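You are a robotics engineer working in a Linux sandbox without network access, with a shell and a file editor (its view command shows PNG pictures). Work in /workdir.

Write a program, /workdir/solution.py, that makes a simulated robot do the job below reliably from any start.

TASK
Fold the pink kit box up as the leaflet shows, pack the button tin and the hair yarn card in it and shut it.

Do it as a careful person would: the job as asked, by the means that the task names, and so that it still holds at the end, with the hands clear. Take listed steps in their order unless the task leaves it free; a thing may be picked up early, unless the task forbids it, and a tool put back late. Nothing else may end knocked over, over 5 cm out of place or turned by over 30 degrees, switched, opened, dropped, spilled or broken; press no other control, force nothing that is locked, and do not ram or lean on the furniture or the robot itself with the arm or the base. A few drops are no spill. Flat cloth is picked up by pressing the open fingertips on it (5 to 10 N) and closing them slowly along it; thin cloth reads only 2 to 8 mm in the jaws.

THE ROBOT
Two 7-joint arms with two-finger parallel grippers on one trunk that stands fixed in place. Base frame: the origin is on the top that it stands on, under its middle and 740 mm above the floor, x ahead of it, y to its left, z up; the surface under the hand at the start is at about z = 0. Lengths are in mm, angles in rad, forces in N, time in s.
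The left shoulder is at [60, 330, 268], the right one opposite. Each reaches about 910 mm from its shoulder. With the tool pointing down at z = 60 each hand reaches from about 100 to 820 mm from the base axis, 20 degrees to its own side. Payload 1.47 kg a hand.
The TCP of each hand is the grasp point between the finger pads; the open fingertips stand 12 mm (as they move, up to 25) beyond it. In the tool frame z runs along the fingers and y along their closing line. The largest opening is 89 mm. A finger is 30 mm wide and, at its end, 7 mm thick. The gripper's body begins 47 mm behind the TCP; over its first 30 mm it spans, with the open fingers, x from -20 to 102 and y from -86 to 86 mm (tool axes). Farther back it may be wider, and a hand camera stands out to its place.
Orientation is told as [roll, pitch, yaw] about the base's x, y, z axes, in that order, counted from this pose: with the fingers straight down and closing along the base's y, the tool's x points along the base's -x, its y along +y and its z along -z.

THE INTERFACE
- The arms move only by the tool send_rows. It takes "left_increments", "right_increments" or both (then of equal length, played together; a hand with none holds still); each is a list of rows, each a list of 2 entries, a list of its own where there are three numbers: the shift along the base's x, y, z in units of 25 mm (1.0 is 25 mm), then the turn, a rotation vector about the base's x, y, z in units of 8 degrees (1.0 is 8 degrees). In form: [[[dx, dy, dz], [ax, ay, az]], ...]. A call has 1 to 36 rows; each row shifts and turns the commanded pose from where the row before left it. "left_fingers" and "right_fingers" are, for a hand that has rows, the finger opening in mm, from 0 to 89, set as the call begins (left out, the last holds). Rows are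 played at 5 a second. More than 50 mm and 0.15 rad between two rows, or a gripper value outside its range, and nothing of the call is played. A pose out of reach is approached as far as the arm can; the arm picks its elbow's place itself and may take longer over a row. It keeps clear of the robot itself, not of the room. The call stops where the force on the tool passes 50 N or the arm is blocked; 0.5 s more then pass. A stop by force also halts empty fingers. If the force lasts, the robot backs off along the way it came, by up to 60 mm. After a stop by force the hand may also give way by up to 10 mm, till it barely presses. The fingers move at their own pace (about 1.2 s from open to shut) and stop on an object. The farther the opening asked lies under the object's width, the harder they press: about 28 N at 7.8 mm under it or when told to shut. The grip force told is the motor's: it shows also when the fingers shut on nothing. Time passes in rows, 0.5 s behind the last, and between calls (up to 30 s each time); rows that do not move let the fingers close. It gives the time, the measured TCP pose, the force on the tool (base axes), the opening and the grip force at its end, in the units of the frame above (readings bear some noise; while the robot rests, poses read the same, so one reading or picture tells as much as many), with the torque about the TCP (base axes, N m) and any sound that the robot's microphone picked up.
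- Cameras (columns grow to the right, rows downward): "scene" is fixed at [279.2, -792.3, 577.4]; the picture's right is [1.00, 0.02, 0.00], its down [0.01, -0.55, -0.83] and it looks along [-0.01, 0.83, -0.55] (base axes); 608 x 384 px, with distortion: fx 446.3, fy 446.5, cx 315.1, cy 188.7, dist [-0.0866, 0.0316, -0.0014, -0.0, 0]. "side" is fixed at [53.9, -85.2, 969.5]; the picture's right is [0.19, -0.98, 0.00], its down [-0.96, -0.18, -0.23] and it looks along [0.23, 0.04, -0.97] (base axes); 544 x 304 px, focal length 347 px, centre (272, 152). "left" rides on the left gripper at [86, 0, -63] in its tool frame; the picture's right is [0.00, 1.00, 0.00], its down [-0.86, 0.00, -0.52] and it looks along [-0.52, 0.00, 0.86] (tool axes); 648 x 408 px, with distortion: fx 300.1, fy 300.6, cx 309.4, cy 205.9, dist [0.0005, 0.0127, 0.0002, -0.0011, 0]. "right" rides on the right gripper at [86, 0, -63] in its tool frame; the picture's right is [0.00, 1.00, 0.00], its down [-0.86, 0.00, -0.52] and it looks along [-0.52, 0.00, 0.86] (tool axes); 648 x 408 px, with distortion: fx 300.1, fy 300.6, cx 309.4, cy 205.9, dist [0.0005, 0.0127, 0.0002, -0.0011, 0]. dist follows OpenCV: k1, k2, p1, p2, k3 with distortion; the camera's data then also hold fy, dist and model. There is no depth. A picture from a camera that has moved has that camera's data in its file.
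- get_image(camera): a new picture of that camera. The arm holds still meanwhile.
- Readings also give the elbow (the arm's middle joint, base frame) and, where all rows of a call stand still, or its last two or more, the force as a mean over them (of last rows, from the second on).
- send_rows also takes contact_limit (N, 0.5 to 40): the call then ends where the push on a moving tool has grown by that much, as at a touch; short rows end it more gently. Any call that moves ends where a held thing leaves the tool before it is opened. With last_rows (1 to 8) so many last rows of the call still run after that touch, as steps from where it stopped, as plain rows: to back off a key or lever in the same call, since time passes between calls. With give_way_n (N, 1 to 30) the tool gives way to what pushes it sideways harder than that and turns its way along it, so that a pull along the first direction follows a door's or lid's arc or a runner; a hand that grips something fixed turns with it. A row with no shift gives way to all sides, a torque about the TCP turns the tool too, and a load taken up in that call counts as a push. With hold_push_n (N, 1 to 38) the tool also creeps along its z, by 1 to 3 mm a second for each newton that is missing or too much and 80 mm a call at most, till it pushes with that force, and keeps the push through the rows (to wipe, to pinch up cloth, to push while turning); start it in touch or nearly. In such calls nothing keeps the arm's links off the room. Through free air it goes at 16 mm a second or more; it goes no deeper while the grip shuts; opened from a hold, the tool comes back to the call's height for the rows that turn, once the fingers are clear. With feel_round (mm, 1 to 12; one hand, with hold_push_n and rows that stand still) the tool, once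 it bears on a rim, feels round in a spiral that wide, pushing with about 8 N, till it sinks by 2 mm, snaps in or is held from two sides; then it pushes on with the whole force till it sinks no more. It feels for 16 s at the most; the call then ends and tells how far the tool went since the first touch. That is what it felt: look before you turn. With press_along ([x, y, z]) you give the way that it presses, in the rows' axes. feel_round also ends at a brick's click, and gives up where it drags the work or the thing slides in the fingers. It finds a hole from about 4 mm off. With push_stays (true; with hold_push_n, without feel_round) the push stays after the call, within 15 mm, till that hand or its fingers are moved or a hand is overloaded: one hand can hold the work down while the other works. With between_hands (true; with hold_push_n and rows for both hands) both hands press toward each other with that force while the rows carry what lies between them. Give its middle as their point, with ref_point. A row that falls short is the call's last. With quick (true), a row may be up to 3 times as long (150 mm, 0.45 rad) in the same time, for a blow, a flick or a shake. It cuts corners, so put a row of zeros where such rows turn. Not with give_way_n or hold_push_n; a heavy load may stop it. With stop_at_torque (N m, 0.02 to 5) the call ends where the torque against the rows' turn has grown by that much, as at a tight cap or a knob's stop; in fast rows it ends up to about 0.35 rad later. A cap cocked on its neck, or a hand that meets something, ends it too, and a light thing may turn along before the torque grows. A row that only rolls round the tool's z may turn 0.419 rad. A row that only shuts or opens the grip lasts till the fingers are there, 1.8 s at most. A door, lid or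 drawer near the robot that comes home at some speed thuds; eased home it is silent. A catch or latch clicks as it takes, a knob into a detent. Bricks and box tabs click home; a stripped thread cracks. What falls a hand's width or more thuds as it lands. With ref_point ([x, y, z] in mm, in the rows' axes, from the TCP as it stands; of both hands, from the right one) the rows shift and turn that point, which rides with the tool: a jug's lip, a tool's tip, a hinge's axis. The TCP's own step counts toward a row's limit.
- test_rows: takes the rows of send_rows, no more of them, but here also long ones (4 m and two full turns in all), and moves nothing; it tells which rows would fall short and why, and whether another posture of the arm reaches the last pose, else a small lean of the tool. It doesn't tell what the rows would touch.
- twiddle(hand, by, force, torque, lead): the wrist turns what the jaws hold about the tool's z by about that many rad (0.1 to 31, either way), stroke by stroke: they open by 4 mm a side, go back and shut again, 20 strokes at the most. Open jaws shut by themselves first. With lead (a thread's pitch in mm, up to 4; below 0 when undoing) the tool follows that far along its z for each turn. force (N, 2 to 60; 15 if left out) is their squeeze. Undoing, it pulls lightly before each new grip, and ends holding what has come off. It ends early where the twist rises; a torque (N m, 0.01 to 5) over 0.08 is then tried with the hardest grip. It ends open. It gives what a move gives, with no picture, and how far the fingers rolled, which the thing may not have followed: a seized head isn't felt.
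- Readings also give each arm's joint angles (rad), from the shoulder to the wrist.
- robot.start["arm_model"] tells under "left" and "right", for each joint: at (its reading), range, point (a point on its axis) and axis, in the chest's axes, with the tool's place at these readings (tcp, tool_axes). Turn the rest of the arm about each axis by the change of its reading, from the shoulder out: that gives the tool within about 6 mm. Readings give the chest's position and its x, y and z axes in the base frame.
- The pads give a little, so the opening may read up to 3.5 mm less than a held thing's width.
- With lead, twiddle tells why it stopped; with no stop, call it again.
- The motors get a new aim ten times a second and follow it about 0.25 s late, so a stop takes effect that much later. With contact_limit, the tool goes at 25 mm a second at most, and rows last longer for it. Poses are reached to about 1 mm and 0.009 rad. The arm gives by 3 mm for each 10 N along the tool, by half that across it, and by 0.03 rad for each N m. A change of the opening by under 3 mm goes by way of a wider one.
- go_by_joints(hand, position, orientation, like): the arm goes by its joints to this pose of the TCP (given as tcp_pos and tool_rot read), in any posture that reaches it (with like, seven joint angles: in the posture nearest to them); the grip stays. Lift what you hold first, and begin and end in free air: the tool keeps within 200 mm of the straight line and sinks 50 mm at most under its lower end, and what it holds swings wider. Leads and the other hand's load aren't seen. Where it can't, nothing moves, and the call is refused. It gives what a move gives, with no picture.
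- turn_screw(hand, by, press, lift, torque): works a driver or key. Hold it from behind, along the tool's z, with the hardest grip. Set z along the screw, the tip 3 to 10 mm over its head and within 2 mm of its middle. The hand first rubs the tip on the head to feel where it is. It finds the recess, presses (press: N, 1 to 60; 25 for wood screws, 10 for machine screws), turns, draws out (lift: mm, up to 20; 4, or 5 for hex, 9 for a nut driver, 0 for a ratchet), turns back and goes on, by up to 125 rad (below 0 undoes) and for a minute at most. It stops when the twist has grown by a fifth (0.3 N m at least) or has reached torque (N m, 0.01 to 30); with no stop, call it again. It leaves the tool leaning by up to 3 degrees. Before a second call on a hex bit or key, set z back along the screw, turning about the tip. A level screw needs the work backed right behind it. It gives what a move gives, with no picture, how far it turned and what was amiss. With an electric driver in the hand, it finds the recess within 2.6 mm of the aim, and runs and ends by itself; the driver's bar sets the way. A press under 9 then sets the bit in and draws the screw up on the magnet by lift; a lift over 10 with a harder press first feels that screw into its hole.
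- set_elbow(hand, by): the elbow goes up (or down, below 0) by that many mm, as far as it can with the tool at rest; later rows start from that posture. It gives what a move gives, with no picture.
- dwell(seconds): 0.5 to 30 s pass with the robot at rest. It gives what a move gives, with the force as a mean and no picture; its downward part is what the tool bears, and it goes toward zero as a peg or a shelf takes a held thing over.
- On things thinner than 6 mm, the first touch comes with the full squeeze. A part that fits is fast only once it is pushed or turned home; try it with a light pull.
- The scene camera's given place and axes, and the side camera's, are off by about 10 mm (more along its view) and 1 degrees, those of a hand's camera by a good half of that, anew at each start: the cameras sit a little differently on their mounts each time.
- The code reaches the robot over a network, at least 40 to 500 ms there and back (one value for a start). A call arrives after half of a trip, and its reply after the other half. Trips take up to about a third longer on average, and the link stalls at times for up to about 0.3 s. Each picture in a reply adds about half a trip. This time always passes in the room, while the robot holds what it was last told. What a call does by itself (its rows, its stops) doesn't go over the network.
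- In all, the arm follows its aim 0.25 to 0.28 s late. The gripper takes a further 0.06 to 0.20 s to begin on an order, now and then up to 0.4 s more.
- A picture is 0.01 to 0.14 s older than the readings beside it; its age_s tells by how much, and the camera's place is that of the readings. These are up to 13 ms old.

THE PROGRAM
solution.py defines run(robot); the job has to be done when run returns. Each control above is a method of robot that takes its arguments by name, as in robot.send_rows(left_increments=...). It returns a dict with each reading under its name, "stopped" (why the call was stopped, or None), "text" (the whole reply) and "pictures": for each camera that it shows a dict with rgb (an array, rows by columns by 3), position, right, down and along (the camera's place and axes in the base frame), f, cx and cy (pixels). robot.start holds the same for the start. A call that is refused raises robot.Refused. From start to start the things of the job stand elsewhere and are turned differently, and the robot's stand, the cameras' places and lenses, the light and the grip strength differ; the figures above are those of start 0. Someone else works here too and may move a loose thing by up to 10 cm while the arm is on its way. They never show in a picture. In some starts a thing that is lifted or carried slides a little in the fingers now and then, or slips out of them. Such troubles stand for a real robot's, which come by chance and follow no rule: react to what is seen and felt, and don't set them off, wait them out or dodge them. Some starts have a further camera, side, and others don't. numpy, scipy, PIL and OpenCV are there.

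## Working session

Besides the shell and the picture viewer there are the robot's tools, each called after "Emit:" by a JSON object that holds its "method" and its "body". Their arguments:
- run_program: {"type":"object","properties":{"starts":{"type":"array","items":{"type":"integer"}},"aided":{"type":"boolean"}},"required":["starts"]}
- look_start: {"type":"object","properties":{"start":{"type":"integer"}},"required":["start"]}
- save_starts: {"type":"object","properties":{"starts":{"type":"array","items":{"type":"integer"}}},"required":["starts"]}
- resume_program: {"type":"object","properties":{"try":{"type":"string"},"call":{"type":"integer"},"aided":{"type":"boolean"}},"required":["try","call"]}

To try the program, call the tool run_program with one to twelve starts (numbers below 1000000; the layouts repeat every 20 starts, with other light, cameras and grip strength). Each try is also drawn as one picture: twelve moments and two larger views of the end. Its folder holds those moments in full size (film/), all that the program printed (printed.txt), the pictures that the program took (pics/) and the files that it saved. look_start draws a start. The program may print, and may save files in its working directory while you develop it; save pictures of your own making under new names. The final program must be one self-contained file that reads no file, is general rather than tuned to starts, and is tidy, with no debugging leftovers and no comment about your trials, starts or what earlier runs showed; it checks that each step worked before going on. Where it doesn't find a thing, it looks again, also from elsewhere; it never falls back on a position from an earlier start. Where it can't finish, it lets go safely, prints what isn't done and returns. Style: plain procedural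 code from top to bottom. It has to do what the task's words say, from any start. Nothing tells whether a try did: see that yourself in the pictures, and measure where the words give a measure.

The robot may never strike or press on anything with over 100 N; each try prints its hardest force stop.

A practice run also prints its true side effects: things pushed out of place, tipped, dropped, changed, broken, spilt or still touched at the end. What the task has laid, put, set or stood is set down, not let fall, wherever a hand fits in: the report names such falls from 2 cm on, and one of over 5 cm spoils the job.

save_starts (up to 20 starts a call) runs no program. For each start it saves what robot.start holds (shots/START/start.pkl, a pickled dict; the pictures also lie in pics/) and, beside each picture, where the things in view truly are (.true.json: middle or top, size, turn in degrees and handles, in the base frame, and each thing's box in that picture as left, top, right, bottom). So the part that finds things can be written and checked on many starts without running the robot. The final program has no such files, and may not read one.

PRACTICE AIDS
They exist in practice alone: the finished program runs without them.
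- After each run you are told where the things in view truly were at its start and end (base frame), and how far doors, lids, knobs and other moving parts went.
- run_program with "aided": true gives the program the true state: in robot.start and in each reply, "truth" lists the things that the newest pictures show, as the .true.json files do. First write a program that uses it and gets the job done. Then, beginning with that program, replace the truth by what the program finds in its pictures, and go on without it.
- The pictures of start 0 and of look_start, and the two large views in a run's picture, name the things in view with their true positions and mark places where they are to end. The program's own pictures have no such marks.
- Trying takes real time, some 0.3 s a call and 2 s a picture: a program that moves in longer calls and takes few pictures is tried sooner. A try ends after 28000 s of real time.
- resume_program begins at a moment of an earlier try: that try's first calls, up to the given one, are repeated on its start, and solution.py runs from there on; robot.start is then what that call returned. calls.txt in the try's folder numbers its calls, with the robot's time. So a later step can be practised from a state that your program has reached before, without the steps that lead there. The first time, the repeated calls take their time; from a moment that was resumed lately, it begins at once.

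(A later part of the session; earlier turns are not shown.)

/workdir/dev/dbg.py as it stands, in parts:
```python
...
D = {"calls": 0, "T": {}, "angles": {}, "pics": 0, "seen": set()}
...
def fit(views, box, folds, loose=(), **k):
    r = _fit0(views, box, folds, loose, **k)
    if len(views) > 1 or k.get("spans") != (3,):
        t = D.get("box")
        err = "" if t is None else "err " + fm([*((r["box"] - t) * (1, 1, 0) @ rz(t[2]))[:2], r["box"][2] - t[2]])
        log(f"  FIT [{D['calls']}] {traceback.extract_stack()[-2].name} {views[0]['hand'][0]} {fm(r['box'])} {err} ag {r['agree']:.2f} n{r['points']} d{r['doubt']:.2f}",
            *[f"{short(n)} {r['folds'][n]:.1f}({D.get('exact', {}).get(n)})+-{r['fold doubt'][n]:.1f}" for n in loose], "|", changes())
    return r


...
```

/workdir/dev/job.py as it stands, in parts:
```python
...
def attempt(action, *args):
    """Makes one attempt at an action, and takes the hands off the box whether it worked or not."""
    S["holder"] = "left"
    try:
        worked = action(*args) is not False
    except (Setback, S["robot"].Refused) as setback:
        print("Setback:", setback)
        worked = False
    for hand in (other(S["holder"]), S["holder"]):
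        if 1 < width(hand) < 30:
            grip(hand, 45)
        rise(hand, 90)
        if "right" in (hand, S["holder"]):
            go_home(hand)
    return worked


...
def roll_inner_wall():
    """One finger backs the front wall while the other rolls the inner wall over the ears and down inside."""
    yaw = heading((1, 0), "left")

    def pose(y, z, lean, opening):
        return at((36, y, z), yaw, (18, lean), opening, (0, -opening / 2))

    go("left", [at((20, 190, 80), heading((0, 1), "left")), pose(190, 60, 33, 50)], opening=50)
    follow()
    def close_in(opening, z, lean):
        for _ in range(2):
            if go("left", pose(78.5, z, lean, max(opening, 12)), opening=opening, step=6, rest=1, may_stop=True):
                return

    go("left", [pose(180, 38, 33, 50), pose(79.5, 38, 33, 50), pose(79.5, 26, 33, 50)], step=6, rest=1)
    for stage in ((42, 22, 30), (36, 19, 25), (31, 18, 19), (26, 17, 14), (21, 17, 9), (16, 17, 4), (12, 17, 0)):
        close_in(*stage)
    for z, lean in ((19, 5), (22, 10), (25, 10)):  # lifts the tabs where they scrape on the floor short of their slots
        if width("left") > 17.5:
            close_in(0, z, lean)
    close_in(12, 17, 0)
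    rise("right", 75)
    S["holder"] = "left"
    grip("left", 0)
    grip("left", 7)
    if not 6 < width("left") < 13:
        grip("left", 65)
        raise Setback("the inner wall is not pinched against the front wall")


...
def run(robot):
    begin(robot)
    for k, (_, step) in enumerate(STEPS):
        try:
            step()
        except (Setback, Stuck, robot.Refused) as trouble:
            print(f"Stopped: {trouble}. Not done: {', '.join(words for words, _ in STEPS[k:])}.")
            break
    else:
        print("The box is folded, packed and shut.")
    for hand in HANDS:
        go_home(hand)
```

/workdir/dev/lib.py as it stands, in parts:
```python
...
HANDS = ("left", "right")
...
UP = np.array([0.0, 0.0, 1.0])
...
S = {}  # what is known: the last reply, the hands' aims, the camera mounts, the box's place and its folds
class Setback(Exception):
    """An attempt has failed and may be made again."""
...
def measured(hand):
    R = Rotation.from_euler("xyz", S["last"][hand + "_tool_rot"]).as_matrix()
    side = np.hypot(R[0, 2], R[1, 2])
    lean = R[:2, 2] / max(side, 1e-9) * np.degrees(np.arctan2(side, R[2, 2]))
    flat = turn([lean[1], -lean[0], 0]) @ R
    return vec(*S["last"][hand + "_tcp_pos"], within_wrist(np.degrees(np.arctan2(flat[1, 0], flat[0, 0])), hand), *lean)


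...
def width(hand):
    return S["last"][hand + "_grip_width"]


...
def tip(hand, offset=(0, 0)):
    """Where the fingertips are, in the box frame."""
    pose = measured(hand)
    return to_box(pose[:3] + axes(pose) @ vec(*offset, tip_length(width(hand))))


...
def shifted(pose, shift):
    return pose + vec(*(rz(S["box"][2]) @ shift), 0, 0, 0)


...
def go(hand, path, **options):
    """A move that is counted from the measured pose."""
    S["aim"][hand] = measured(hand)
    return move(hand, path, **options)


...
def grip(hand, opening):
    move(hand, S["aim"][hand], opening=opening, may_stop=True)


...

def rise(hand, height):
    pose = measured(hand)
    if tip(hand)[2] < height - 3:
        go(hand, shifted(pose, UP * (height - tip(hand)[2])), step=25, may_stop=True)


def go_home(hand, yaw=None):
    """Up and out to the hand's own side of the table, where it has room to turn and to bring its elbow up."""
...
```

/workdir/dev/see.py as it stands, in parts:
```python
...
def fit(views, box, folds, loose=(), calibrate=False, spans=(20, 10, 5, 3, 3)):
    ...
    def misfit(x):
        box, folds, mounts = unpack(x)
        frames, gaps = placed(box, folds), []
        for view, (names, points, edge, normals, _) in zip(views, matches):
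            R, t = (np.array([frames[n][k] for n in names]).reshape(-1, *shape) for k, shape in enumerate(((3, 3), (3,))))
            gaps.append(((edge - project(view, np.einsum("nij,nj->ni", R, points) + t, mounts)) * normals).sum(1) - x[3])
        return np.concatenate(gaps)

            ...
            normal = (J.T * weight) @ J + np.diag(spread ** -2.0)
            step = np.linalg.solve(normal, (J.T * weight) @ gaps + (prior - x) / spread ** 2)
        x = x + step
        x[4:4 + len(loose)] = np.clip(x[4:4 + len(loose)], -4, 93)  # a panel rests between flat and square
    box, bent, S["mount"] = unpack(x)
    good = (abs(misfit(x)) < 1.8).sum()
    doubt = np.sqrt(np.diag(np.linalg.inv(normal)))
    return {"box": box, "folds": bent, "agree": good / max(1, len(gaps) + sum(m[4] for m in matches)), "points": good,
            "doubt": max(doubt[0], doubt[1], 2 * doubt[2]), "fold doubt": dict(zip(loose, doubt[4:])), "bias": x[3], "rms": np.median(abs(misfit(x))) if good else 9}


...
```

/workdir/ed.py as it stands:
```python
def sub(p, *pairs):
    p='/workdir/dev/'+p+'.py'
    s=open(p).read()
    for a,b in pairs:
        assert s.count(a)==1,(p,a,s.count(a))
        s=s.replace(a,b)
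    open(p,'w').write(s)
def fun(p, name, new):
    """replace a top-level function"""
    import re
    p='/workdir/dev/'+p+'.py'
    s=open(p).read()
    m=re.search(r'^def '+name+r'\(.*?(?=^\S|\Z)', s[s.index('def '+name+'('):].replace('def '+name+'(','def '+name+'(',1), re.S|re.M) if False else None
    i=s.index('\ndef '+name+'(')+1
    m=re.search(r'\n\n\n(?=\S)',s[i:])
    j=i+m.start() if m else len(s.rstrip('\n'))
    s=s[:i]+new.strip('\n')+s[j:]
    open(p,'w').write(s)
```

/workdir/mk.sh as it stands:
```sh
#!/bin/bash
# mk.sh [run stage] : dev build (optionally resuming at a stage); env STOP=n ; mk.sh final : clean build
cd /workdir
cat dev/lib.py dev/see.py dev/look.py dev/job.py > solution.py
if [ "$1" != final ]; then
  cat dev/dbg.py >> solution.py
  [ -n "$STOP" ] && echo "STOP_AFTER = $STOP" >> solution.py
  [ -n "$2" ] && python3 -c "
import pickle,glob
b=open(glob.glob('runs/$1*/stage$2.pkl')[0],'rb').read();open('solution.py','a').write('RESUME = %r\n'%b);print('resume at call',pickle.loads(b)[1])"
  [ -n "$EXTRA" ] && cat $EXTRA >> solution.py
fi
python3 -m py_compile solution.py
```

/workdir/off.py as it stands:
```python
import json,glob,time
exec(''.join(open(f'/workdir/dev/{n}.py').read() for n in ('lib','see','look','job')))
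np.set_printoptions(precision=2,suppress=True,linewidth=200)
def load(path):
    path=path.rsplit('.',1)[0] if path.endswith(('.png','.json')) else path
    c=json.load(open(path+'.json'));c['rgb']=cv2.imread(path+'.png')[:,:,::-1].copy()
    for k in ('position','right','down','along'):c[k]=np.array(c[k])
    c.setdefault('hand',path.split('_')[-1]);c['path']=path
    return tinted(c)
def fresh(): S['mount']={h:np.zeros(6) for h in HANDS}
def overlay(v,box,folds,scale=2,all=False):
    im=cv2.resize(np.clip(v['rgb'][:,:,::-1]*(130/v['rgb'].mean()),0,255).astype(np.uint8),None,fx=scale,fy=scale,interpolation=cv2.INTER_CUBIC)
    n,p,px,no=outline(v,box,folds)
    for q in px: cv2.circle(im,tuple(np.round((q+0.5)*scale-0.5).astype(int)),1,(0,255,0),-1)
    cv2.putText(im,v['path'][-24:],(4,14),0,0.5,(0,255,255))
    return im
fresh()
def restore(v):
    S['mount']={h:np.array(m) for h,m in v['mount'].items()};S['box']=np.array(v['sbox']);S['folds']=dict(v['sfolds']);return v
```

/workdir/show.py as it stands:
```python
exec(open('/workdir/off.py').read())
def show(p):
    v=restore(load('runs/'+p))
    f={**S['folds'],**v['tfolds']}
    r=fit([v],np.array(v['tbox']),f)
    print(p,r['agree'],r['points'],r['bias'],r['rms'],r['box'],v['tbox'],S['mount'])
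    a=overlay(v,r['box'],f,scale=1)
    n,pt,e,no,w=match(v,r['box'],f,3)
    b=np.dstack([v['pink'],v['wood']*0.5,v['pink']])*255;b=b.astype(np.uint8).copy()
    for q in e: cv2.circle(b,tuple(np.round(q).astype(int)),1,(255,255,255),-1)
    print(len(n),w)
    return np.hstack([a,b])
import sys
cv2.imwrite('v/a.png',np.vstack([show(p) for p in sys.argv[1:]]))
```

```bash
cd /workdir; cat > f.sed <<'E'
s/stopped in row//; s/the force on the tool changed by as much as was asked; the/CONTACT/; s/POSTURE[-0-9. ]*z[0-9]*//; s/make_front_wall\///; s/(left hand): the held thing left the tool; the commanded pose is now the/LEFT/
E
grep -E "roll_inner|close_in|press_tabs|PRINT" runs/054_start38/log.txt | sed -f f.sed | cut -c1-140; STOP=4 ./mk.sh 053_start24 4
```

```text
[304] roll_inner_wall | l 39.0 168.7 73.0 F -0.9 -0.2 -1.0 w49.5 g0.1   
[305] roll_inner_wall | l 38.9 58.8 40.6 F -1.2 0.2 2.6 w50.1 g1.3   ffe=93.4 wt=56.4 iw=37.4 fw=90.6 fs=86.0 ns=86.0 nfe=93.4
[306] roll_inner_wall/close_in | l 39.1 60.7 33.0 F 1.5 2.9 5.1 w43.8 g2.0   ffe=94.6 wt=70.3 iw=40.5 fs=87.0 ns=87.0 nfe=94.6
[307] roll_inner_wall/close_in | l 37.8 63.2 26.1 F 3.1 2.6 3.3 w37.5 g3.1   ffe=90.8 wt=88.1 fw=88.6 fs=88.9 ns=88.9 nfe=90.7
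[308] roll_inner_wall/close_in | l 37.0 64.1 23.2 F 1.8 3.5 2.6 w33.1 g3.9   ffe=89.8 wt=96.7 fs=90.0 ns=90.0 nfe=89.7
[309] roll_inner_wall/close_in | l 36.2 66.5 20.5 F 1.0 2.8 3.8 w27.9 g5.0   iw=50.9
[310] roll_inner_wall/close_in | l 36.0 68.5 18.7 F 2.1 6.2 4.9 w22.4 g6.4   iw=60.6
[311] roll_inner_wall/close_in | l 35.8 68.8 18.4 F -0.7 3.4 8.1 w22.4 g11.9   iw=61.9
[312] roll_inner_wall/close_in | l 36.0 68.8 18.6 F -0.0 -0.1 7.2 w22.4 g19.3   
[313] roll_inner_wall/close_in | l 36.0 70.3 18.8 F -0.5 -5.7 4.2 w19.6 g15.3   wt=87.4 iw=75.7
[314] roll_inner_wall/close_in | l 35.0 74.2 19.4 F 1.7 -7.3 0.4 w14.7 g17.5   wt=74.1 iw=96.8
[315] roll_inner_wall/close_in | l 35.2 74.5 19.6 F -2.0 -1.3 7.5 w15.2 g5.7   iw=97.6
[316] roll_inner_wall/rise | r -3.8 -14.5 63.3 F 0.4 -0.1 0.4   
[317] roll_inner_wall/grip | l 36.1 75.8 18.5 F -1.4 -0.3 6.0 w9.6 g15.4   wt=71.1 iw=109.0 fw=89.9
[318] roll_inner_wall/grip | l 36.1 75.8 18.5 F -0.1 -0.0 0.7 w9.6 g5.1   
[319] press_tabs | r -44.3 71.5 58.1 F -0.4 0.0 0.5   wt=73.2 iw=107.0
[320] press_tabs/nudge | r -44.4 71.7 55.7 F -0.1 0.0 -0.3   
[321] press_tabs/nudge | r -44.6 71.4 53.6 F -0.3 -0.5 0.0   
[322] press_tabs/nudge | r -44.3 71.6 52.4 F 0.6 0.5 3.0   wt=74.8 iw=105.5
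[323] press_tabs/nudge | r -44.5 72.1 51.4 F -1.3 -2.6 7.6  ['heard: click, click'] wt=80.5 iw=99.9
[324] press_tabs/nudge | r -44.5 72.3 51.1 F -1.9 -3.7 13.4   
[325] press_tabs/nudge | r -44.2 72.6 50.6 F -4.5 -6.0 19.4   wt=82.4 iw=98.1 bw=-1.0
[326] press_tabs/nudge | r -44.1 73.1 50.1 F -3.5 -7.5 23.4   wt=86.9 iw=93.6
[327] press_tabs/nudge | r -44.1 73.6 49.9 F -5.2 -8.1 28.3   wt=89.0 iw=91.5
[328] press_tabs/nudge | r -43.8 74.7 49.6 F -5.7 -8.3 33.1   wt=91.7 iw=88.8
[329] press_tabs/nudge | r -43.6 75.2 49.4 F -5.7 -9.2 37.5   wt=93.7 iw=86.8
[330] press_tabs/nudge | r -44.8 70.7 57.8 F 0.3 -0.0 0.2   bw=0.0
[331] press_tabs/grip | l 36.8 73.7 20.4 F 0.1 -0.2 0.0 w49.7 g0.1   wt=92.3
PRINT The box is folded, packed and shut.
resume at call 321
```

Emit:
{"method": "resume_program", "body": {"try": "053_start24", "call": 321, "aided": true}}

```text
start 24: the program ran to its end; ended at 888 s after 93 calls; force stops 1, the hardest at 59 N; side effects: none; picture: runs/055_start24/film.png
truly, at the start (base frame, mm): pink kit box middle [281.0, -170.0, 2.0], turned 146.0 degrees; button tin middle [481.0, -16.0, 10.0], turned -95.0 degrees; pink kit box inside top [280.0, -171.0, 3.0], turned 146.0 degrees; hair yarn card middle [463.0, -220.0, 10.0], turned -112.0 degrees; pink kit box inner wall middle [366.0, -42.0, 2.0], turned to 0.0 degrees (shut 90.0, open 0.0); pink kit box left front ear middle [421.0, -140.0, 2.0], turned to -0.0 degrees (shut 90.0, open 0.0); pink kit box wall top middle [351.0, -64.0, 2.0], turned to -0.0 degrees (shut 90.0, open 0.0); kit box leaflet middle [678.0, -223.0, 133.0], turned -99.0 degrees; thumb nut middle [440.0, 184.0, 8.0], turned -99.0 degrees; pink kit box front wall middle [336.0, -86.0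, 2.0], turned to -0.0 degrees (shut 90.0, open 0.0); pink kit box left back ear middle [308.0, -308.0, 2.0], turned to 0.0 degrees (shut 90.0, open 0.0); white mast rod middle [499.0, 266.0, 53.0], turned -99.0 degrees; pink kit box left lid wing middle [245.0, -384.0, 2.0], turned to 0.0 degrees (shut 90.0, open 0.0); thick mast rod middle [445.0, 275.0, 54.0], turned -99.0 degrees; bead doll leaflet middle [423.0, -750.0, 133.0], turned -99.0 degrees; doll wig middle [185.0, -505.0, 17.0], turned -124.0 degrees
truly, at the end (base frame, mm): pink kit box middle [297.0, -107.0, 2.0], turned -180.0 degrees; button tin middle [501.0, -24.0, 10.0], turned -96.0 degrees; pink kit box inside top [297.0, -109.0, 3.0], turned -180.0 degrees; hair yarn card middle [529.0, 56.0, 10.0], turned 0.0 degrees; thick mast rod middle [445.0, 275.0, 54.0], turned -99.0 degrees; white mast rod middle [499.0, 266.0, 53.0], turned -99.0 degrees; spool pin middle [390.0, 283.0, 40.0], turned -99.0 degrees; thumb nut middle [440.0, 184.0, 8.0], turned -99.0 degrees; pin block middle [400.0, 282.0, 10.0], turned -99.0 degrees; thread guide ring middle [315.0, 189.0, 6.0], turned -99.0 degrees; kit box leaflet middle [678.0, -223.0, 133.0], turned -99.0 degrees; pink kit box left lid wing middle [387.0, -305.0, 2.0], turned to 0.4 degrees (shut 90.0, open 0.0); thread stand leaflet middle [754.0, 382.0, 133.0], turned -99.0 degrees; pink kit box lid flap middle [298.0, -393.0, 2.0], turned to 0.3 degrees (shut 90.0, open 0.0); pink kit box left front ear middle [344.0, -33.0, 26.0], turned to 89.6 degrees (shut 90.0, open 0.0); pink kit box lid middle [297.0, -302.0, 2.0], turned to -0.0 degrees (shut 90.0, open 0.0)
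truly, parts that move: pink kit box inner wall turns from 90 (shut) to 0 (open) degrees: 0 at the start, 0 to 125.4 on the way, 94.6 at the end; pink kit box left front ear turns from 90 (shut) to 0 (open) degrees: -0 at the start, -73.6 to 117 on the way, 89.6 at the end; pink kit box wall top turns from 90 (shut) to 0 (open) degrees: -0 at the start, -1.1 to 86 on the way, 84.5 at the end; pink kit box front wall turns from 90 (shut) to 0 (open) degrees: -0 at the start, -0.8 to 93.6 on the way, 89.3 at the end; pink kit box left back ear turns from 90 (shut) to 0 (open) degrees: 0 at the start, -73.6 to 162 on the way, 83.2 at the end; pink kit box left lid wing turns from 90 (shut) to 0 (open) degrees: 0 at the start, 0 to 0.4 on the way, 0.4 at the end; pink kit box right front ear turns from 90 (shut) to 0 (open) degrees: -0 at the start, -74.2 to 0.2 on the way, -62.7 at the end; pink kit box right side turns from 90 (shut) to 0 (open) degrees: -0 at the start, -0 to 159 on the way, 84.6 at the end
The box is folded, packed and shut.
```

```bash
cd /workdir; grep -E "roll_inner|close_in|click|PRINT" runs/055_start24/log.txt | sed -f f.sed | cut -c1-140
```

```text
[379] roll_inner_wall | l 40.6 169.8 74.1 F -0.0 -0.4 -1.0 w50.4 g0.0   
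[380] roll_inner_wall | l 37.5 57.0 48.0 F -3.7 2.9 17.0 w53.0 g9.8   ffe=117.0 wt=19.4 iw=63.1 fw=93.6 fs=75.1 ns=84.8 nfe=-73.8
[381] roll_inner_wall/close_in | l 38.3 57.6 44.5 F -13.2 9.5 43.9 w50.7 g24.6   ffe=116.1 wt=22.8 iw=70.0 fs=81.2
[382] roll_inner_wall/close_in | l 40.3 58.0 46.6 F 1.1 6.5 9.8 w42.2 g8.4 STOP  3 (left hand): the force on the tool passed its limit at 59
[383] roll_inner_wall/close_in | l 41.7 54.8 44.8 F 0.5 4.1 6.3 w37.8 g2.1 STOP  4 LEFT   ffe=99.0 wt=24.3 iw=81.6 fw=91.2 fs=83.7 nfe=-69.3
[384] roll_inner_wall/close_in | l 38.7 55.9 36.3 F 0.2 -1.0 2.5 w31.6 g1.1 STOP  4 LEFT   ffe=89.2 wt=20.5 iw=104.7 fw=87.4 nfe=-58.1
[385] roll_inner_wall/close_in | l 39.2 62.0 26.1 F 0.5 -3.1 6.1 w32.2 g2.7   wt=26.9 iw=119.9 fw=89.6 fs=85.8 ns=83.8
[386] roll_inner_wall/close_in | l 35.2 68.7 17.4 F -0.3 -1.7 3.1 w26.6 g1.3   iw=125.0 fs=86.6 ns=84.5 nfe=-64.1
[387] roll_inner_wall/close_in | l 36.6 69.0 17.3 F 0.1 1.5 0.2 w22.7 g5.0   ffe=89.9 wt=32.2 fw=90.4 ns=83.6 nfe=-65.3
[388] roll_inner_wall/close_in | l 35.9 70.9 17.7 F 0.3 3.1 -0.1 w18.2 g7.0   iw=124.2 wt=40.5 bw=0.8 ns=81.1 nfe=-58.2
[389] roll_inner_wall/close_in | l 36.0 73.3 16.6 F 0.7 3.4 0.1 w9.3 g28.1   wt=54.4 fs=87.5 nfe=-56.9
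[390] roll_inner_wall/close_in | l 35.6 70.2 18.2 F -0.5 -0.4 -0.1 w16.1 g2.5   iw=120.3 wt=48.5
[391] roll_inner_wall/rise | r 2.5 -14.1 74.0 F -0.0 -0.4 0.5   iw=119.6 ns=78.4 nfe=-51.2
[392] roll_inner_wall/grip | l 35.4 71.3 17.9 F 0.4 0.1 0.3 w9.0 g23.2   wt=56.2 iw=123.0 ns=77.6 bw=-1.1 nfe=-49.7
[393] roll_inner_wall/grip | l 35.4 71.3 17.9 F -0.0 0.0 0.2 w9.0 g7.3   wt=57.6 iw=121.4
[403] press_tabs/nudge | r -43.0 76.3 50.6 F -2.1 -7.3 34.2  ['heard: click, click'] wt=81.5 iw=99.0
PRINT The box is folded, packed and shut.
```

```bash
cd /workdir; python3 - <<'E'
exec(open('/workdir/ed.py').read())
sub('see',('''            "doubt": max(doubt[0], doubt[1], 2 * doubt[2]), "fold doubt": dict(zip(loose, doubt[4:])), "bias": x[3], "rms": np.median(abs(misfit(x))) if good else 9}''','''            "doubt": max(doubt[0], doubt[1], 2 * doubt[2])}'''))
sub('dbg',("({D.get('exact', {}).get(n)})+-{r['fold doubt'][n]:.1f}\"","({D.get('exact', {}).get(n)})\""))
sub('lib',('''def rise(hand, height):''','''def let_go(hand):
    """Lowers what a hand grips till it stands, and opens the fingers."""
    if width(hand) > 1 and S["last"][hand + "_finger_force"] > 3:
        go(hand, shifted(measured(hand), -UP * tip(hand)[2]), step=4, contact_limit=4, may_stop=True)
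        grip(hand, np.clip(width(hand) + 22, 45, 89))
    elif 1 < width(hand) < 30:
        grip(hand, 45)


def rise(hand, height):'''))
sub('job',('''        if 1 < width(hand) < 30:
            grip(hand, 45)
        rise(hand, 90)''','''        let_go(hand)
        rise(hand, 90)'''),
('''        grip("left", 65)
        raise Setback("the inner''','''        raise Setback("the inner'''),
('''    for hand in HANDS:
        go_home(hand)''','''    for hand in HANDS:
        let_go(hand)
        go_home(hand)'''))
E
grep -n "bias\|rms\|fold doubt" reg.py show.py off.py | cut -c1-160; awk '/STAGE 7/{f=1} /STAGE 8/{f=0} f' runs/053_start38/log.txt | grep -E "SPOT|PRINT|set_down|take/grip|heard" | sed -f f.sed | cut -c1-150; ./mk.sh
```

```text
reg.py:26:        return f"{p} {names} true {t} old {old} new {np.round(new,1)} ag {r['agree']:.2f} sure {sure(r)} fd {np.round(list(r['fold doubt'].values()),1
show.py:6:    print(p,r['agree'],r['points'],r['bias'],r['rms'],r['box'],v['tbox'],S['mount'])
  SPOT [673] button tin None ([548.0, 171.0, 10.0], -86.0, 0)
  SPOT [673] hair yarn card 469.0 140.0 180.0 ([468.0, 142.0, 10.0], -180.0, 0)
  SPOT [703] hair yarn card 469.0 142.0 180.0 ([468.0, 142.0, 10.0], -180.0, 0)
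  SPOT [705] hair yarn card 471.0 142.0 180.0 ([468.0, 142.0, 10.0], -180.0, 0)
  SPOT [707] hair yarn card 472.0 143.0 180.0 ([468.0, 142.0, 10.0], -180.0, 0)
[710] take/grip | l 162.2 153.4 4.3 F 0.0 -0.1 0.1 w40.0 g19.7   
[711] pack/set_down | l 56.2 170.9 62.2 F 0.0 -0.4 -0.2 STOP  14 LEFT  
PRINT Setback: the hair yarn card has slipped out
  SPOT [716] hair yarn card 416.1 142.4 25.0 ([415.0, 142.0, 10.0], -155.0, 0)
  SPOT [718] hair yarn card 417.6 143.1 25.5 ([415.0, 142.0, 10.0], -155.0, 0)
  SPOT [720] hair yarn card 418.7 143.6 24.2 ([415.0, 142.0, 10.0], -155.0, 0)
[723] take/grip | l 110.2 162.8 4.8 F -0.0 -0.0 0.1 w40.1 g20.3   
[724] pack/set_down | l 22.4 -1.8 63.2 F 0.1 -0.1 -0.5 w40.1 g20.1   
[725] pack/set_down | l 21.6 -0.9 8.1 F 0.0 0.0 0.7 w40.1 g19.5 STOP  16 (left hand): CONTACT   
[726] set_down/grip | l 21.5 -1.0 9.9 F 0.0 0.4 0.2 w54.1 g0.1   
  SPOT [732] hair yarn card 362.5 -38.1 99.5 ([361.0, -37.0, 13.0], -80.0, 0)
  SPOT [734] button tin 548.0 170.0 0.0 ([548.0, 171.0, 10.0], -86.0, 0)
  SPOT [736] button tin 549.0 171.0 0.0 ([548.0, 171.0, 10.0], -86.0, 0)
  SPOT [738] button tin 550.0 171.0 0.0 ([548.0, 171.0, 10.0], -86.0, 0)
[741] take/grip | l 242.4 167.7 5.2 F -0.1 -0.0 0.1 w48.2 g19.7   
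[742] pack/set_down | l 163.1 181.9 61.1 F -0.0 -0.7 -1.2 STOP  9 LEFT   
PRINT Setback: the button tin has slipped out
  SPOT [747] button tin 506.0 227.0 0.0 ([506.0, 228.0, 10.0], -86.0, 0)
  SPOT [749] button tin 507.0 228.0 0.0 ([506.0, 228.0, 10.0], -86.0, 0)
  SPOT [751] button tin 507.0 227.0 0.0 ([506.0, 228.0, 10.0], -86.0, 0)
[754] take/grip | l 209.5 230.2 4.8 F 0.0 0.4 0.2 w48.1 g19.7   
[755] pack/set_down | l -32.9 -0.9 62.9 F 0.0 -0.2 -0.3 w48.1 g19.4   
[756] pack/set_down | l -32.8 -1.3 7.8 F -0.1 -0.1 0.1 w48.1 g19.9 STOP  16 (left hand): CONTACT   
[757] set_down/grip | l -32.8 -1.2 10.1 F -0.1 -0.1 0.1 w61.5 g0.1   
  SPOT [762] button tin 308.0 -44.0 0.0 ([308.0, -43.0, 13.0], -74.0, 0)
  SPOT [764] hair yarn card 362.1 -37.8 98.1 ([361.0, -37.0, 13.0], -80.0, 0)
```

Emit:
{"method": "run_program", "body": {"starts": [40,41,42,43,44,45,46,47,48,49,50,51], "aided": true}}

```text
start 40: the program ran to its end; ended at 1411 s after 658 calls; force stops 0; side effects: none; picture: runs/056_start40/film.png
truly, at the start (base frame, mm): pink kit box middle [216.0, 17.0, 2.0], turned 163.0 degrees; button tin middle [448.0, 39.0, 10.0], turned -126.0 degrees; pink kit box inside top [216.0, 15.0, 3.0], turned 163.0 degrees; hair yarn card middle [381.0, -122.0, 10.0], turned -110.0 degrees; white mast rod middle [428.0, 337.0, 53.0], turned -99.0 degrees; thumb nut middle [370.0, 255.0, 8.0], turned -99.0 degrees; thick mast rod middle [374.0, 345.0, 54.0], turned -99.0 degrees; pink kit box left front ear middle [342.0, 85.0, 2.0], turned to -0.0 degrees (shut 90.0, open 0.0); spool pin middle [320.0, 354.0, 40.0], turned -99.0 degrees; pink kit box inner wall middle [261.0, 164.0, 2.0], turned to 0.0 degrees (shut 90.0, open 0.0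); kit box leaflet middle [607.0, -152.0, 133.0], turned -99.0 degrees; pink kit box wall top middle [253.0, 139.0, 2.0], turned to -0.0 degrees (shut 90.0, open 0.0); pin block middle [329.0, 352.0, 10.0], turned -99.0 degrees; spool pin middle [275.0, 361.0, 40.0], turned -99.0 degrees; thread guide ring middle [244.0, 260.0, 6.0], turned -99.0 degrees; pink kit box front wall middle [246.0, 113.0, 2.0], turned to -0.0 degrees (shut 90.0, open 0.0)
truly, at the end (base frame, mm): pink kit box middle [339.0, -37.0, 2.0], turned -171.0 degrees; button tin middle [305.0, -44.0, 13.0], turned -116.0 degrees; pink kit box inside top [339.0, -39.0, 3.0], turned -171.0 degrees; hair yarn card middle [361.0, -37.0, 13.0], turned -81.0 degrees; white mast rod middle [428.0, 337.0, 53.0], turned -99.0 degrees; thick mast rod middle [374.0, 345.0, 54.0], turned -99.0 degrees; thumb nut middle [370.0, 255.0, 8.0], turned -99.0 degrees; pin block middle [329.0, 352.0, 10.0], turned -99.0 degrees; spool pin middle [275.0, 361.0, 40.0], turned -99.0 degrees; pink kit box left front ear middle [374.0, 43.0, 25.0], turned to 89.6 degrees (shut 90.0, open 0.0); pink kit box wall top middle [327.0, 35.0, 49.0], turned to 89.0 degrees (shut 90.0, open 0.0); thread stand leaflet middle [683.0, 453.0, 133.0], turned -99.0 degrees; pink kit box front wall middle [327.0, 38.0, 25.0], turned to 89.4 degrees (shut 90.0, open 0.0); thread guide ring middle [244.0, 260.0, 6.0], turned -99.0 degrees; pink kit box inner wall middle [328.0, 31.0, 25.0], turned to 90.1 degrees (shut 90.0, open 0.0); pink kit box lid flap middle [328.0, 27.0, 26.0], turned to 85.6 degrees (shut 90.0, open 0.0)
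truly, parts that move: pink kit box left front ear turns from 90 (shut) to 0 (open) degrees: -0 at the start, -75 to 159.5 on the way, 89.6 at the end; pink kit box inner wall turns from 90 (shut) to 0 (open) degrees: 0 at the start, 0 to 133.6 on the way, 90.1 at the end; pink kit box wall top turns from 90 (shut) to 0 (open) degrees: -0 at the start, -1 to 90.9 on the way, 89 at the end; pink kit box front wall turns from 90 (shut) to 0 (open) degrees: -0 at the start, -0.1 to 90.7 on the way, 89.4 at the end; pink kit box left side turns from 90 (shut) to 0 (open) degrees: -0 at the start, -0 to 159.8 on the way, 89.8 at the end; pink kit box left back ear turns from 90 (shut) to 0 (open) degrees: 0 at the start, -74.9 to 158.5 on the way, 89.4 at the end; pink kit box back wall turns from 90 (shut) to 0 (open) degrees: -0 at the start, -1.7 to 90.5 on the way, 87.4 at the end; pink kit box right side turns from 90 (shut) to 0 (open) degrees: -0 at the start, -0 to 159 on the way, 89.9 at the end
The box is folded, packed and shut.

start 41: the program ran to its end; ended at 1340 s after 664 calls; force stops 0; side effects: none; picture: runs/056_start41/film.png
truly, at the start (base frame, mm): pink kit box middle [259.0, -133.0, 2.0], turned -178.0 degrees; button tin middle [468.0, -77.0, 10.0], turned -124.0 degrees; pink kit box inside top [259.0, -135.0, 3.0], turned -178.0 degrees; hair yarn card middle [438.0, -265.0, 10.0], turned -79.0 degrees; pink kit box left lid wing middle [355.0, -329.0, 2.0], turned to 0.0 degrees (shut 90.0, open 0.0); kit box leaflet middle [643.0, -252.0, 133.0], turned -98.0 degrees; pink kit box left front ear middle [356.0, -28.0, 2.0], turned to -0.0 degrees (shut 90.0, open 0.0); pink kit box left side middle [359.0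, -130.0, 2.0], turned to -0.0 degrees (shut 90.0, open 0.0); pink kit box lid flap middle [267.0, -419.0, 2.0], turned to 0.0 degrees (shut 90.0, open 0.0); pink kit box front wall middle [256.0, -33.0, 2.0], turned to -0.0 degrees (shut 90.0, open 0.0); pink kit box wall top middle [255.0, -6.0, 2.0], turned to -0.0 degrees (shut 90.0, open 0.0); pink kit box inner wall middle [254.0, 20.0, 2.0], turned to 0.0 degrees (shut 90.0, open 0.0); pink kit box left back ear middle [362.0, -230.0, 2.0], turned to 0.0 degrees (shut 90.0, open 0.0); pink kit box lid middle [265.0, -328.0, 2.0], turned to 0.0 degrees (shut 90.0, open 0.0); thumb nut middle [405.0, 149.0, 8.0], turned -99.0 degrees; thread guide ring middle [279.0, 154.0, 6.0], turned -99.0 degrees
truly, at the end (base frame, mm): pink kit box middle [341.0, -39.0, 2.0], turned -171.0 degrees; button tin middle [311.0, -48.0, 13.0], turned -114.0 degrees; pink kit box inside top [341.0, -41.0, 3.0], turned -171.0 degrees; hair yarn card middle [363.0, -40.0, 13.0], turned 99.0 degrees; white mast rod middle [464.0, 231.0, 53.0], turned -99.0 degrees; thick mast rod middle [409.0, 239.0, 54.0], turned -99.0 degrees; spool pin middle [355.0, 248.0, 40.0], turned -99.0 degrees; thumb nut middle [405.0, 149.0, 8.0], turned -99.0 degrees; pin block middle [365.0, 246.0, 10.0], turned -99.0 degrees; kit box leaflet middle [643.0, -252.0, 133.0], turned -98.0 degrees; thread stand leaflet middle [719.0, 347.0, 133.0], turned -99.0 degrees; pink kit box left front ear middle [376.0, 40.0, 25.0], turned to 89.6 degrees (shut 90.0, open 0.0); thread stand base middle [359.0, 404.0, 14.0], turned -99.0 degrees; pink kit box wall top middle [329.0, 33.0, 49.0], turned to 87.6 degrees (shut 90.0, open 0.0); thread guide ring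 middle [279.0, 154.0, 6.0], turned -99.0 degrees; pink kit box front wall middle [329.0, 37.0, 25.0], turned to 89.4 degrees (shut 90.0, open 0.0)
truly, parts that move: pink kit box left lid wing turns from 90 (shut) to 0 (open) degrees: 0 at the start, 0 to 153.8 on the way, 87.7 at the end; pink kit box left front ear turns from 90 (shut) to 0 (open) degrees: -0 at the start, -74.2 to 159.9 on the way, 89.6 at the end; pink kit box left side turns from 90 (shut) to 0 (open) degrees: -0 at the start, -0 to 159.5 on the way, 89.5 at the end; pink kit box lid flap turns from 90 (shut) to 0 (open) degrees: 0 at the start, 0 to 135.6 on the way, 85.8 at the end; pink kit box front wall turns from 90 (shut) to 0 (open) degrees: -0 at the start, -0.2 to 90.7 on the way, 89.4 at the end; pink kit box wall top turns from 90 (shut) to 0 (open) degrees: -0 at the start, -0.9 to 89.2 on the way, 87.6 at the end; pink kit box inner wall turns from 90 (shut) to 0 (open) degrees: 0 at the start, 0 to 127.4 on the way, 91.5 at the end; pink kit box left back ear turns from 90 (shut) to 0 (open) degrees: 0 at the start, -74.1 to 159.4 on the way, 89.4 at the end
The box is folded, packed and shut.

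start 42: the program ran to its end; ended at 1387 s after 700 calls; force stops 0; side effects: none; picture: runs/056_start42/film.png
truly, at the start (base frame, mm): pink kit box middle [285.0, -44.0, 2.0], turned -166.0 degrees; button tin middle [530.0, 62.0, 10.0], turned 52.0 degrees; pink kit box inside top [285.0, -46.0, 3.0], turned -166.0 degrees; hair yarn card middle [492.0, -146.0, 10.0], turned -65.0 degrees; pink kit box left lid wing middle [421.0, -214.0, 2.0], turned to 0.0 degrees (shut 90.0, open 0.0); pink kit box lid flap middle [356.0, -321.0, 2.0], turned to 0.0 degrees (shut 90.0, open 0.0); pink kit box left front ear middle [356.0, 80.0, 2.0], turned to -0.0 degrees (shut 90.0, open 0.0); pink kit box lid middle [334.0, -234.0, 2.0], turned to 0.0 degrees (shut 90.0, open 0.0); thumb nut middle [440.0, 255.0, 8.0], turned -99.0 degrees; thick mast rod middle [445.0, 345.0, 54.0], turned -99.0 degrees; pink kit box left back ear middle [407.0, -116.0, 2.0], turned to 0.0 degrees (shut 90.0, open 0.0); white mast rod middle [499.0, 337.0, 53.0], turned -99.0 degrees; pink kit box left side middle [382.0, -20.0, 2.0], turned to -0.0 degrees (shut 90.0, open 0.0); kit box leaflet middle [678.0, -152.0, 133.0], turned -99.0 degrees; thread guide ring middle [315.0, 260.0, 6.0], turned -99.0 degrees; pink kit box back wall middle [310.0, -142.0, 2.0], turned to -0.0 degrees (shut 90.0, open 0.0)
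truly, at the end (base frame, mm): pink kit box middle [341.0, -35.0, 2.0], turned -171.0 degrees; button tin middle [309.0, -44.0, 13.0], turned 61.0 degrees; pink kit box inside top [342.0, -37.0, 3.0], turned -171.0 degrees; hair yarn card middle [364.0, -34.0, 13.0], turned 99.0 degrees; white mast rod middle [499.0, 337.0, 53.0], turned -99.0 degrees; thick mast rod middle [445.0, 345.0, 54.0], turned -99.0 degrees; thumb nut middle [440.0, 255.0, 8.0], turned -99.0 degrees; spool pin middle [390.0, 354.0, 40.0], turned -99.0 degrees; spool pin middle [346.0, 361.0, 40.0], turned -99.0 degrees; pin block middle [400.0, 352.0, 10.0], turned -99.0 degrees; thread guide ring middle [315.0, 260.0, 6.0], turned -99.0 degrees; spool pin middle [301.0, 368.0, 40.0], turned -99.0 degrees; pink kit box left front ear middle [376.0, 45.0, 25.0], turned to 89.6 degrees (shut 90.0, open 0.0); pink kit box wall top middle [329.0, 37.0, 49.0], turned to 88.1 degrees (shut 90.0, open 0.0); pink kit box front wall middle [329.0, 41.0, 25.0], turned to 89.4 degrees (shut 90.0, open 0.0); pink kit box inner wall middle [330.0, 34.0, 26.0], turned to 91.0 degrees (shut 90.0, open 0.0)
truly, parts that move: pink kit box left lid wing turns from 90 (shut) to 0 (open) degrees: 0 at the start, 0 to 158.1 on the way, 91.1 at the end; pink kit box lid flap turns from 90 (shut) to 0 (open) degrees: 0 at the start, 0 to 133.4 on the way, 85.7 at the end; pink kit box left front ear turns from 90 (shut) to 0 (open) degrees: -0 at the start, -74.6 to 159.3 on the way, 89.6 at the end; pink kit box lid turns from 90 (shut) to 0 (open) degrees: 0 at the start, -0.7 to 94.2 on the way, 94 at the end; pink kit box left back ear turns from 90 (shut) to 0 (open) degrees: 0 at the start, -74.5 to 159.5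 on the way, 89.4 at the end; pink kit box left side turns from 90 (shut) to 0 (open) degrees: -0 at the start, -0 to 159.7 on the way, 89.5 at the end; pink kit box back wall turns from 90 (shut) to 0 (open) degrees: -0 at the start, -1.4 to 90.5 on the way, 87.4 at the end; pink kit box inner wall turns from 90 (shut) to 0 (open) degrees: 0 at the start, 0 to 127.4 on the way, 91 at the end
The box is folded, packed and shut.

start 43: the program ran to its end; ended at 1419 s after 711 calls; force stops 0; side effects: none; picture: runs/056_start43/film.png
truly, at the start (base frame, mm): pink kit box middle [173.0, -74.0, 2.0], turned 148.0 degrees; button tin middle [429.0, 6.0, 10.0], turned -98.0 degrees; pink kit box inside top [172.0, -76.0, 3.0], turned 148.0 degrees; hair yarn card middle [323.0, -167.0, 10.0], turned -125.0 degrees; kit box leaflet middle [572.0, -188.0, 133.0], turned -99.0 degrees; pink kit box left front ear middle [313.0, -41.0, 2.0], turned to -0.0 degrees (shut 90.0, open 0.0); pink kit box inner wall middle [255.0, 56.0, 2.0], turned to 0.0 degrees (shut 90.0, open 0.0); pink kit box wall top middle [241.0, 33.0, 2.0], turned to -0.0 degrees (shut 90.0, open 0.0); thumb nut middle [334.0, 220.0, 8.0], turned -99.0 degrees; pink kit box left back ear middle [205.0, -212.0, 2.0], turned to 0.0 degrees (shut 90.0, open 0.0); pink kit box front wall middle [227.0, 11.0, 2.0], turned to -0.0 degrees (shut 90.0, open 0.0); white mast rod middle [393.0, 301.0, 53.0], turned -99.0 degrees; pink kit box left side middle [258.0, -128.0, 2.0], turned to -0.0 degrees (shut 90.0, open 0.0); thick mast rod middle [339.0, 310.0, 54.0], turned -99.0 degrees; pink kit box left lid wing middle [143.0, -290.0, 2.0], turned to 0.0 degrees (shut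 90.0, open 0.0); spool pin middle [284.0, 319.0, 40.0], turned -99.0 degrees
truly, at the end (base frame, mm): pink kit box middle [338.0, -36.0, 2.0], turned -171.0 degrees; button tin middle [308.0, -46.0, 13.0], turned -90.0 degrees; pink kit box inside top [339.0, -38.0, 3.0], turned -171.0 degrees; hair yarn card middle [362.0, -40.0, 13.0], turned -81.0 degrees; white mast rod middle [393.0, 301.0, 53.0], turned -99.0 degrees; thick mast rod middle [339.0, 310.0, 54.0], turned -99.0 degrees; thumb nut middle [334.0, 220.0, 8.0], turned -99.0 degrees; thread stand leaflet middle [648.0, 418.0, 133.0], turned -99.0 degrees; spool pin middle [284.0, 319.0, 40.0], turned -99.0 degrees; pin block middle [294.0, 317.0, 10.0], turned -99.0 degrees; kit box leaflet middle [572.0, -188.0, 133.0], turned -99.0 degrees; pink kit box left front ear middle [373.0, 44.0, 25.0], turned to 89.6 degrees (shut 90.0, open 0.0); pink kit box wall top middle [326.0, 36.0, 49.0], turned to 88.4 degrees (shut 90.0, open 0.0); spool pin middle [240.0, 326.0, 40.0], turned -99.0 degrees; pink kit box front wall middle [326.0, 40.0, 25.0], turned to 89.4 degrees (shut 90.0, open 0.0); pink kit box inner wall middle [327.0, 33.0, 26.0], turned to 90.7 degrees (shut 90.0, open 0.0)
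truly, parts that move: pink kit box left front ear turns from 90 (shut) to 0 (open) degrees: -0 at the start, -71 to 158.8 on the way, 89.6 at the end; pink kit box inner wall turns from 90 (shut) to 0 (open) degrees: 0 at the start, 0 to 126.7 on the way, 90.7 at the end; pink kit box wall top turns from 90 (shut) to 0 (open) degrees: -0 at the start, -1 to 89.8 on the way, 88.4 at the end; pink kit box left back ear turns from 90 (shut) to 0 (open) degrees: 0 at the start, -70.9 to 159.4 on the way, 89.4 at the end; pink kit box front wall turns from 90 (shut) to 0 (open) degrees: -0 at the start, -0.1 to 90.7 on the way, 89.4 at the end; pink kit box left side turns from 90 (shut) to 0 (open) degrees: -0 at the start, -0 to 158.6 on the way, 89.5 at the end; pink kit box left lid wing turns from 90 (shut) to 0 (open) degrees: 0 at the start, 0 to 158.4 on the way, 90.6 at the end; pink kit box right front ear turns from 90 (shut) to 0 (open) degrees: -0 at the start, -73 to 160.6 on the way, 89.6 at the end
The box is folded, packed and shut.

start 44: the program ran to its end; ended at 1411 s after 659 calls; force stops 0; side effects: none; picture: runs/056_start44/film.png
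truly, at the start (base frame, mm): pink kit box middle [281.0, -169.0, 2.0], turned 146.0 degrees; button tin middle [481.0, -15.0, 10.0], turned -95.0 degrees; pink kit box inside top [280.0, -171.0, 3.0], turned 146.0 degrees; hair yarn card middle [463.0, -220.0, 10.0], turned -112.0 degrees; pink kit box inner wall middle [366.0, -42.0, 2.0], turned to 0.0 degrees (shut 90.0, open 0.0); thumb nut middle [440.0, 184.0, 8.0], turned -99.0 degrees; pink kit box wall top middle [351.0, -64.0, 2.0], turned to -0.0 degrees (shut 90.0, open 0.0); pink kit box front wall middle [336.0, -86.0, 2.0], turned to -0.0 degrees (shut 90.0, open 0.0); white mast rod middle [499.0, 266.0, 53.0], turned -99.0 degrees; thick mast rod middle [445.0, 275.0, 54.0], turned -99.0 degrees; pink kit box left front ear middle [421.0, -140.0, 2.0], turned to -0.0 degrees (shut 90.0, open 0.0); thread guide ring middle [315.0, 189.0, 6.0], turned -99.0 degrees; spool pin middle [390.0, 283.0, 40.0], turned -99.0 degrees; pink kit box right front ear middle [254.0, -29.0, 2.0], turned to -0.0 degrees (shut 90.0, open 0.0); pink kit box left back ear middle [308.0, -308.0, 2.0], turned to 0.0 degrees (shut 90.0, open 0.0); pin block middle [400.0, 282.0, 10.0], turned -99.0 degrees
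truly, at the end (base frame, mm): pink kit box middle [342.0, -36.0, 2.0], turned -171.0 degrees; button tin middle [309.0, -42.0, 13.0], turned -89.0 degrees; pink kit box inside top [342.0, -38.0, 3.0], turned -171.0 degrees; hair yarn card middle [364.0, -38.0, 13.0], turned 99.0 degrees; thick mast rod middle [445.0, 275.0, 54.0], turned -99.0 degrees; white mast rod middle [499.0, 266.0, 53.0], turned -99.0 degrees; spool pin middle [390.0, 283.0, 40.0], turned -99.0 degrees; thumb nut middle [440.0, 184.0, 8.0], turned -99.0 degrees; spool pin middle [346.0, 290.0, 40.0], turned -99.0 degrees; pin block middle [400.0, 282.0, 10.0], turned -99.0 degrees; spool pin middle [301.0, 297.0, 40.0], turned -99.0 degrees; thread guide ring middle [315.0, 189.0, 6.0], turned -99.0 degrees; pink kit box left front ear middle [377.0, 44.0, 25.0], turned to 89.6 degrees (shut 90.0, open 0.0); pink kit box wall top middle [330.0, 37.0, 49.0], turned to 88.3 degrees (shut 90.0, open 0.0); thread stand base middle [395.0, 440.0, 14.0], turned -99.0 degrees; kit box leaflet middle [678.0, -223.0, 133.0], turned -99.0 degrees
truly, parts that move: pink kit box inner wall turns from 90 (shut) to 0 (open) degrees: 0 at the start, 0 to 128.2 on the way, 90.8 at the end; pink kit box wall top turns from 90 (shut) to 0 (open) degrees: -0 at the start, -1 to 89.7 on the way, 88.3 at the end; pink kit box front wall turns from 90 (shut) to 0 (open) degrees: -0 at the start, -0.2 to 90.7 on the way, 89.4 at the end; pink kit box left front ear turns from 90 (shut) to 0 (open) degrees: -0 at the start, -73.7 to 161.5 on the way, 89.6 at the end; pink kit box right front ear turns from 90 (shut) to 0 (open) degrees: -0 at the start, -72.2 to 157.3 on the way, 89.6 at the end; pink kit box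 left back ear turns from 90 (shut) to 0 (open) degrees: 0 at the start, -73.7 to 160.7 on the way, 89.4 at the end; pink kit box left lid wing turns from 90 (shut) to 0 (open) degrees: 0 at the start, 0 to 154 on the way, 87.7 at the end; pink kit box left side turns from 90 (shut) to 0 (open) degrees: -0 at the start, -0 to 159.4 on the way, 89.4 at the end
The box is folded, packed and shut.

start 45: the program ran to its end; ended at 1334 s after 705 calls; force stops 0; side effects: none; picture: runs/056_start45/film.png
truly, at the start (base frame, mm): pink kit box middle [208.0, -78.0, 2.0], turned -166.0 degrees; button tin middle [364.0, 157.0, 10.0], turned 30.0 degrees; pink kit box inside top [209.0, -80.0, 3.0], turned -166.0 degrees; hair yarn card middle [446.0, -17.0, 10.0], turned -112.0 degrees; kit box leaflet middle [607.0, -152.0, 133.0], turned -99.0 degrees; pink kit box left back ear middle [330.0, -150.0, 2.0], turned to 0.0 degrees (shut 90.0, open 0.0); pink kit box left lid wing middle [344.0, -248.0, 2.0], turned to 0.0 degrees (shut 90.0, open 0.0); white mast rod middle [428.0, 337.0, 53.0], turned -99.0 degrees; thick mast rod middle [374.0, 345.0, 54.0], turned -99.0 degrees; thumb nut middle [370.0, 255.0, 8.0], turned -99.0 degrees; spool pin middle [320.0, 354.0, 40.0], turned -99.0 degrees; pink kit box left side middle [305.0, -54.0, 2.0], turned to -0.0 degrees (shut 90.0, open 0.0); pink kit box back wall middle [233.0, -175.0, 2.0], turned to -0.0 degrees (shut 90.0, open 0.0); pink kit box lid middle [256.0, -267.0, 2.0], turned to 0.0 degrees (shut 90.0, open 0.0); spool pin middle [275.0, 361.0, 40.0], turned -99.0 degrees; pin block middle [329.0, 352.0, 10.0], turned -99.0 degrees
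truly, at the end (base frame, mm): pink kit box middle [337.0, -38.0, 2.0], turned -170.0 degrees; button tin middle [302.0, -48.0, 13.0], turned 36.0 degrees; pink kit box inside top [338.0, -39.0, 3.0], turned -170.0 degrees; hair yarn card middle [361.0, -40.0, 13.0], turned -80.0 degrees; pink kit box lid flap middle [377.0, -263.0, 124.0], turned to 74.6 degrees (shut 90.0, open 0.0); thumb nut middle [375.0, 267.0, 8.0], turned -107.0 degrees; pink kit box left lid wing middle [437.0, -191.0, 82.0], turned to 92.0 degrees (shut 90.0, open 0.0); pink kit box left front ear middle [371.0, 43.0, 25.0], turned to 89.6 degrees (shut 90.0, open 0.0); pink kit box wall top middle [324.0, 35.0, 49.0], turned to 88.2 degrees (shut 90.0, open 0.0); pink kit box lid middle [368.0, -211.0, 66.0], turned to 3.1 degrees (shut 90.0, open 0.0); thread stand leaflet middle [683.0, 453.0, 133.0], turned -99.0 degrees; thread guide ring middle [244.0, 260.0, 6.0], turned -99.0 degrees; pink kit box front wall middle [324.0, 38.0, 25.0], turned to 89.4 degrees (shut 90.0, open 0.0); pink kit box inner wall middle [325.0, 31.0, 26.0], turned to 91.0 degrees (shut 90.0, open 0.0); kit box leaflet middle [607.0, -152.0, 133.0], turned -99.0 degrees; pink kit box right lid wing middle [296.0, -216.0, 82.0], turned to 91.2 degrees (shut 90.0, open 0.0)
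truly, parts that move: pink kit box left back ear turns from 90 (shut) to 0 (open) degrees: 0 at the start, -72.6 to 161.8 on the way, 85.1 at the end; pink kit box left lid wing turns from 90 (shut) to 0 (open) degrees: 0 at the start, 0 to 159 on the way, 92 at the end; pink kit box left side turns from 90 (shut) to 0 (open) degrees: -0 at the start, -0 to 159.2 on the way, 89.2 at the end; pink kit box back wall turns from 90 (shut) to 0 (open) degrees: -0 at the start, -1.1 to 84.9 on the way, 30.9 at the end; pink kit box lid turns from 90 (shut) to 0 (open) degrees: 0 at the start, -0.4 to 13.9 on the way, 3.1 at the end; pink kit box left front ear turns from 90 (shut) to 0 (open) degrees: -0 at the start, -72.7 to 160.3 on the way, 89.6 at the end; pink kit box front wall turns from 90 (shut) to 0 (open) degrees: -0 at the start, -0.2 to 90.7 on the way, 89.4 at the end; pink kit box wall top turns from 90 (shut) to 0 (open) degrees: -0 at the start, -1 to 89.4 on the way, 88.2 at the end
Setback: the left hand was stopped: stopped in row 7 (left hand): the force on the tool changed by as much as was asked; the commanded pose now lies on the row's line, as far along as the tool got
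Setback: the left hand was stopped: stopped in row 7 (left hand): the force on the tool changed by as much as was asked; the commanded pose now lies on the row's line, as far along as the tool got
Setback: the left hand was stopped: stopped in row 7 (left hand): the force on the tool changed by as much as was asked; the commanded pose now lies on the row's line, as far along as the tool got
Setback: the left hand was stopped: stopped in row 7 (left hand): the force on the tool changed by as much as was asked; the commanded pose now lies on the row's line, as far along as the tool got
Setback: the left hand was stopped: stopped in row 7 (left hand): the force on the tool changed by as much as was asked; the commanded pose now lies on the row's line, as far along as the tool got
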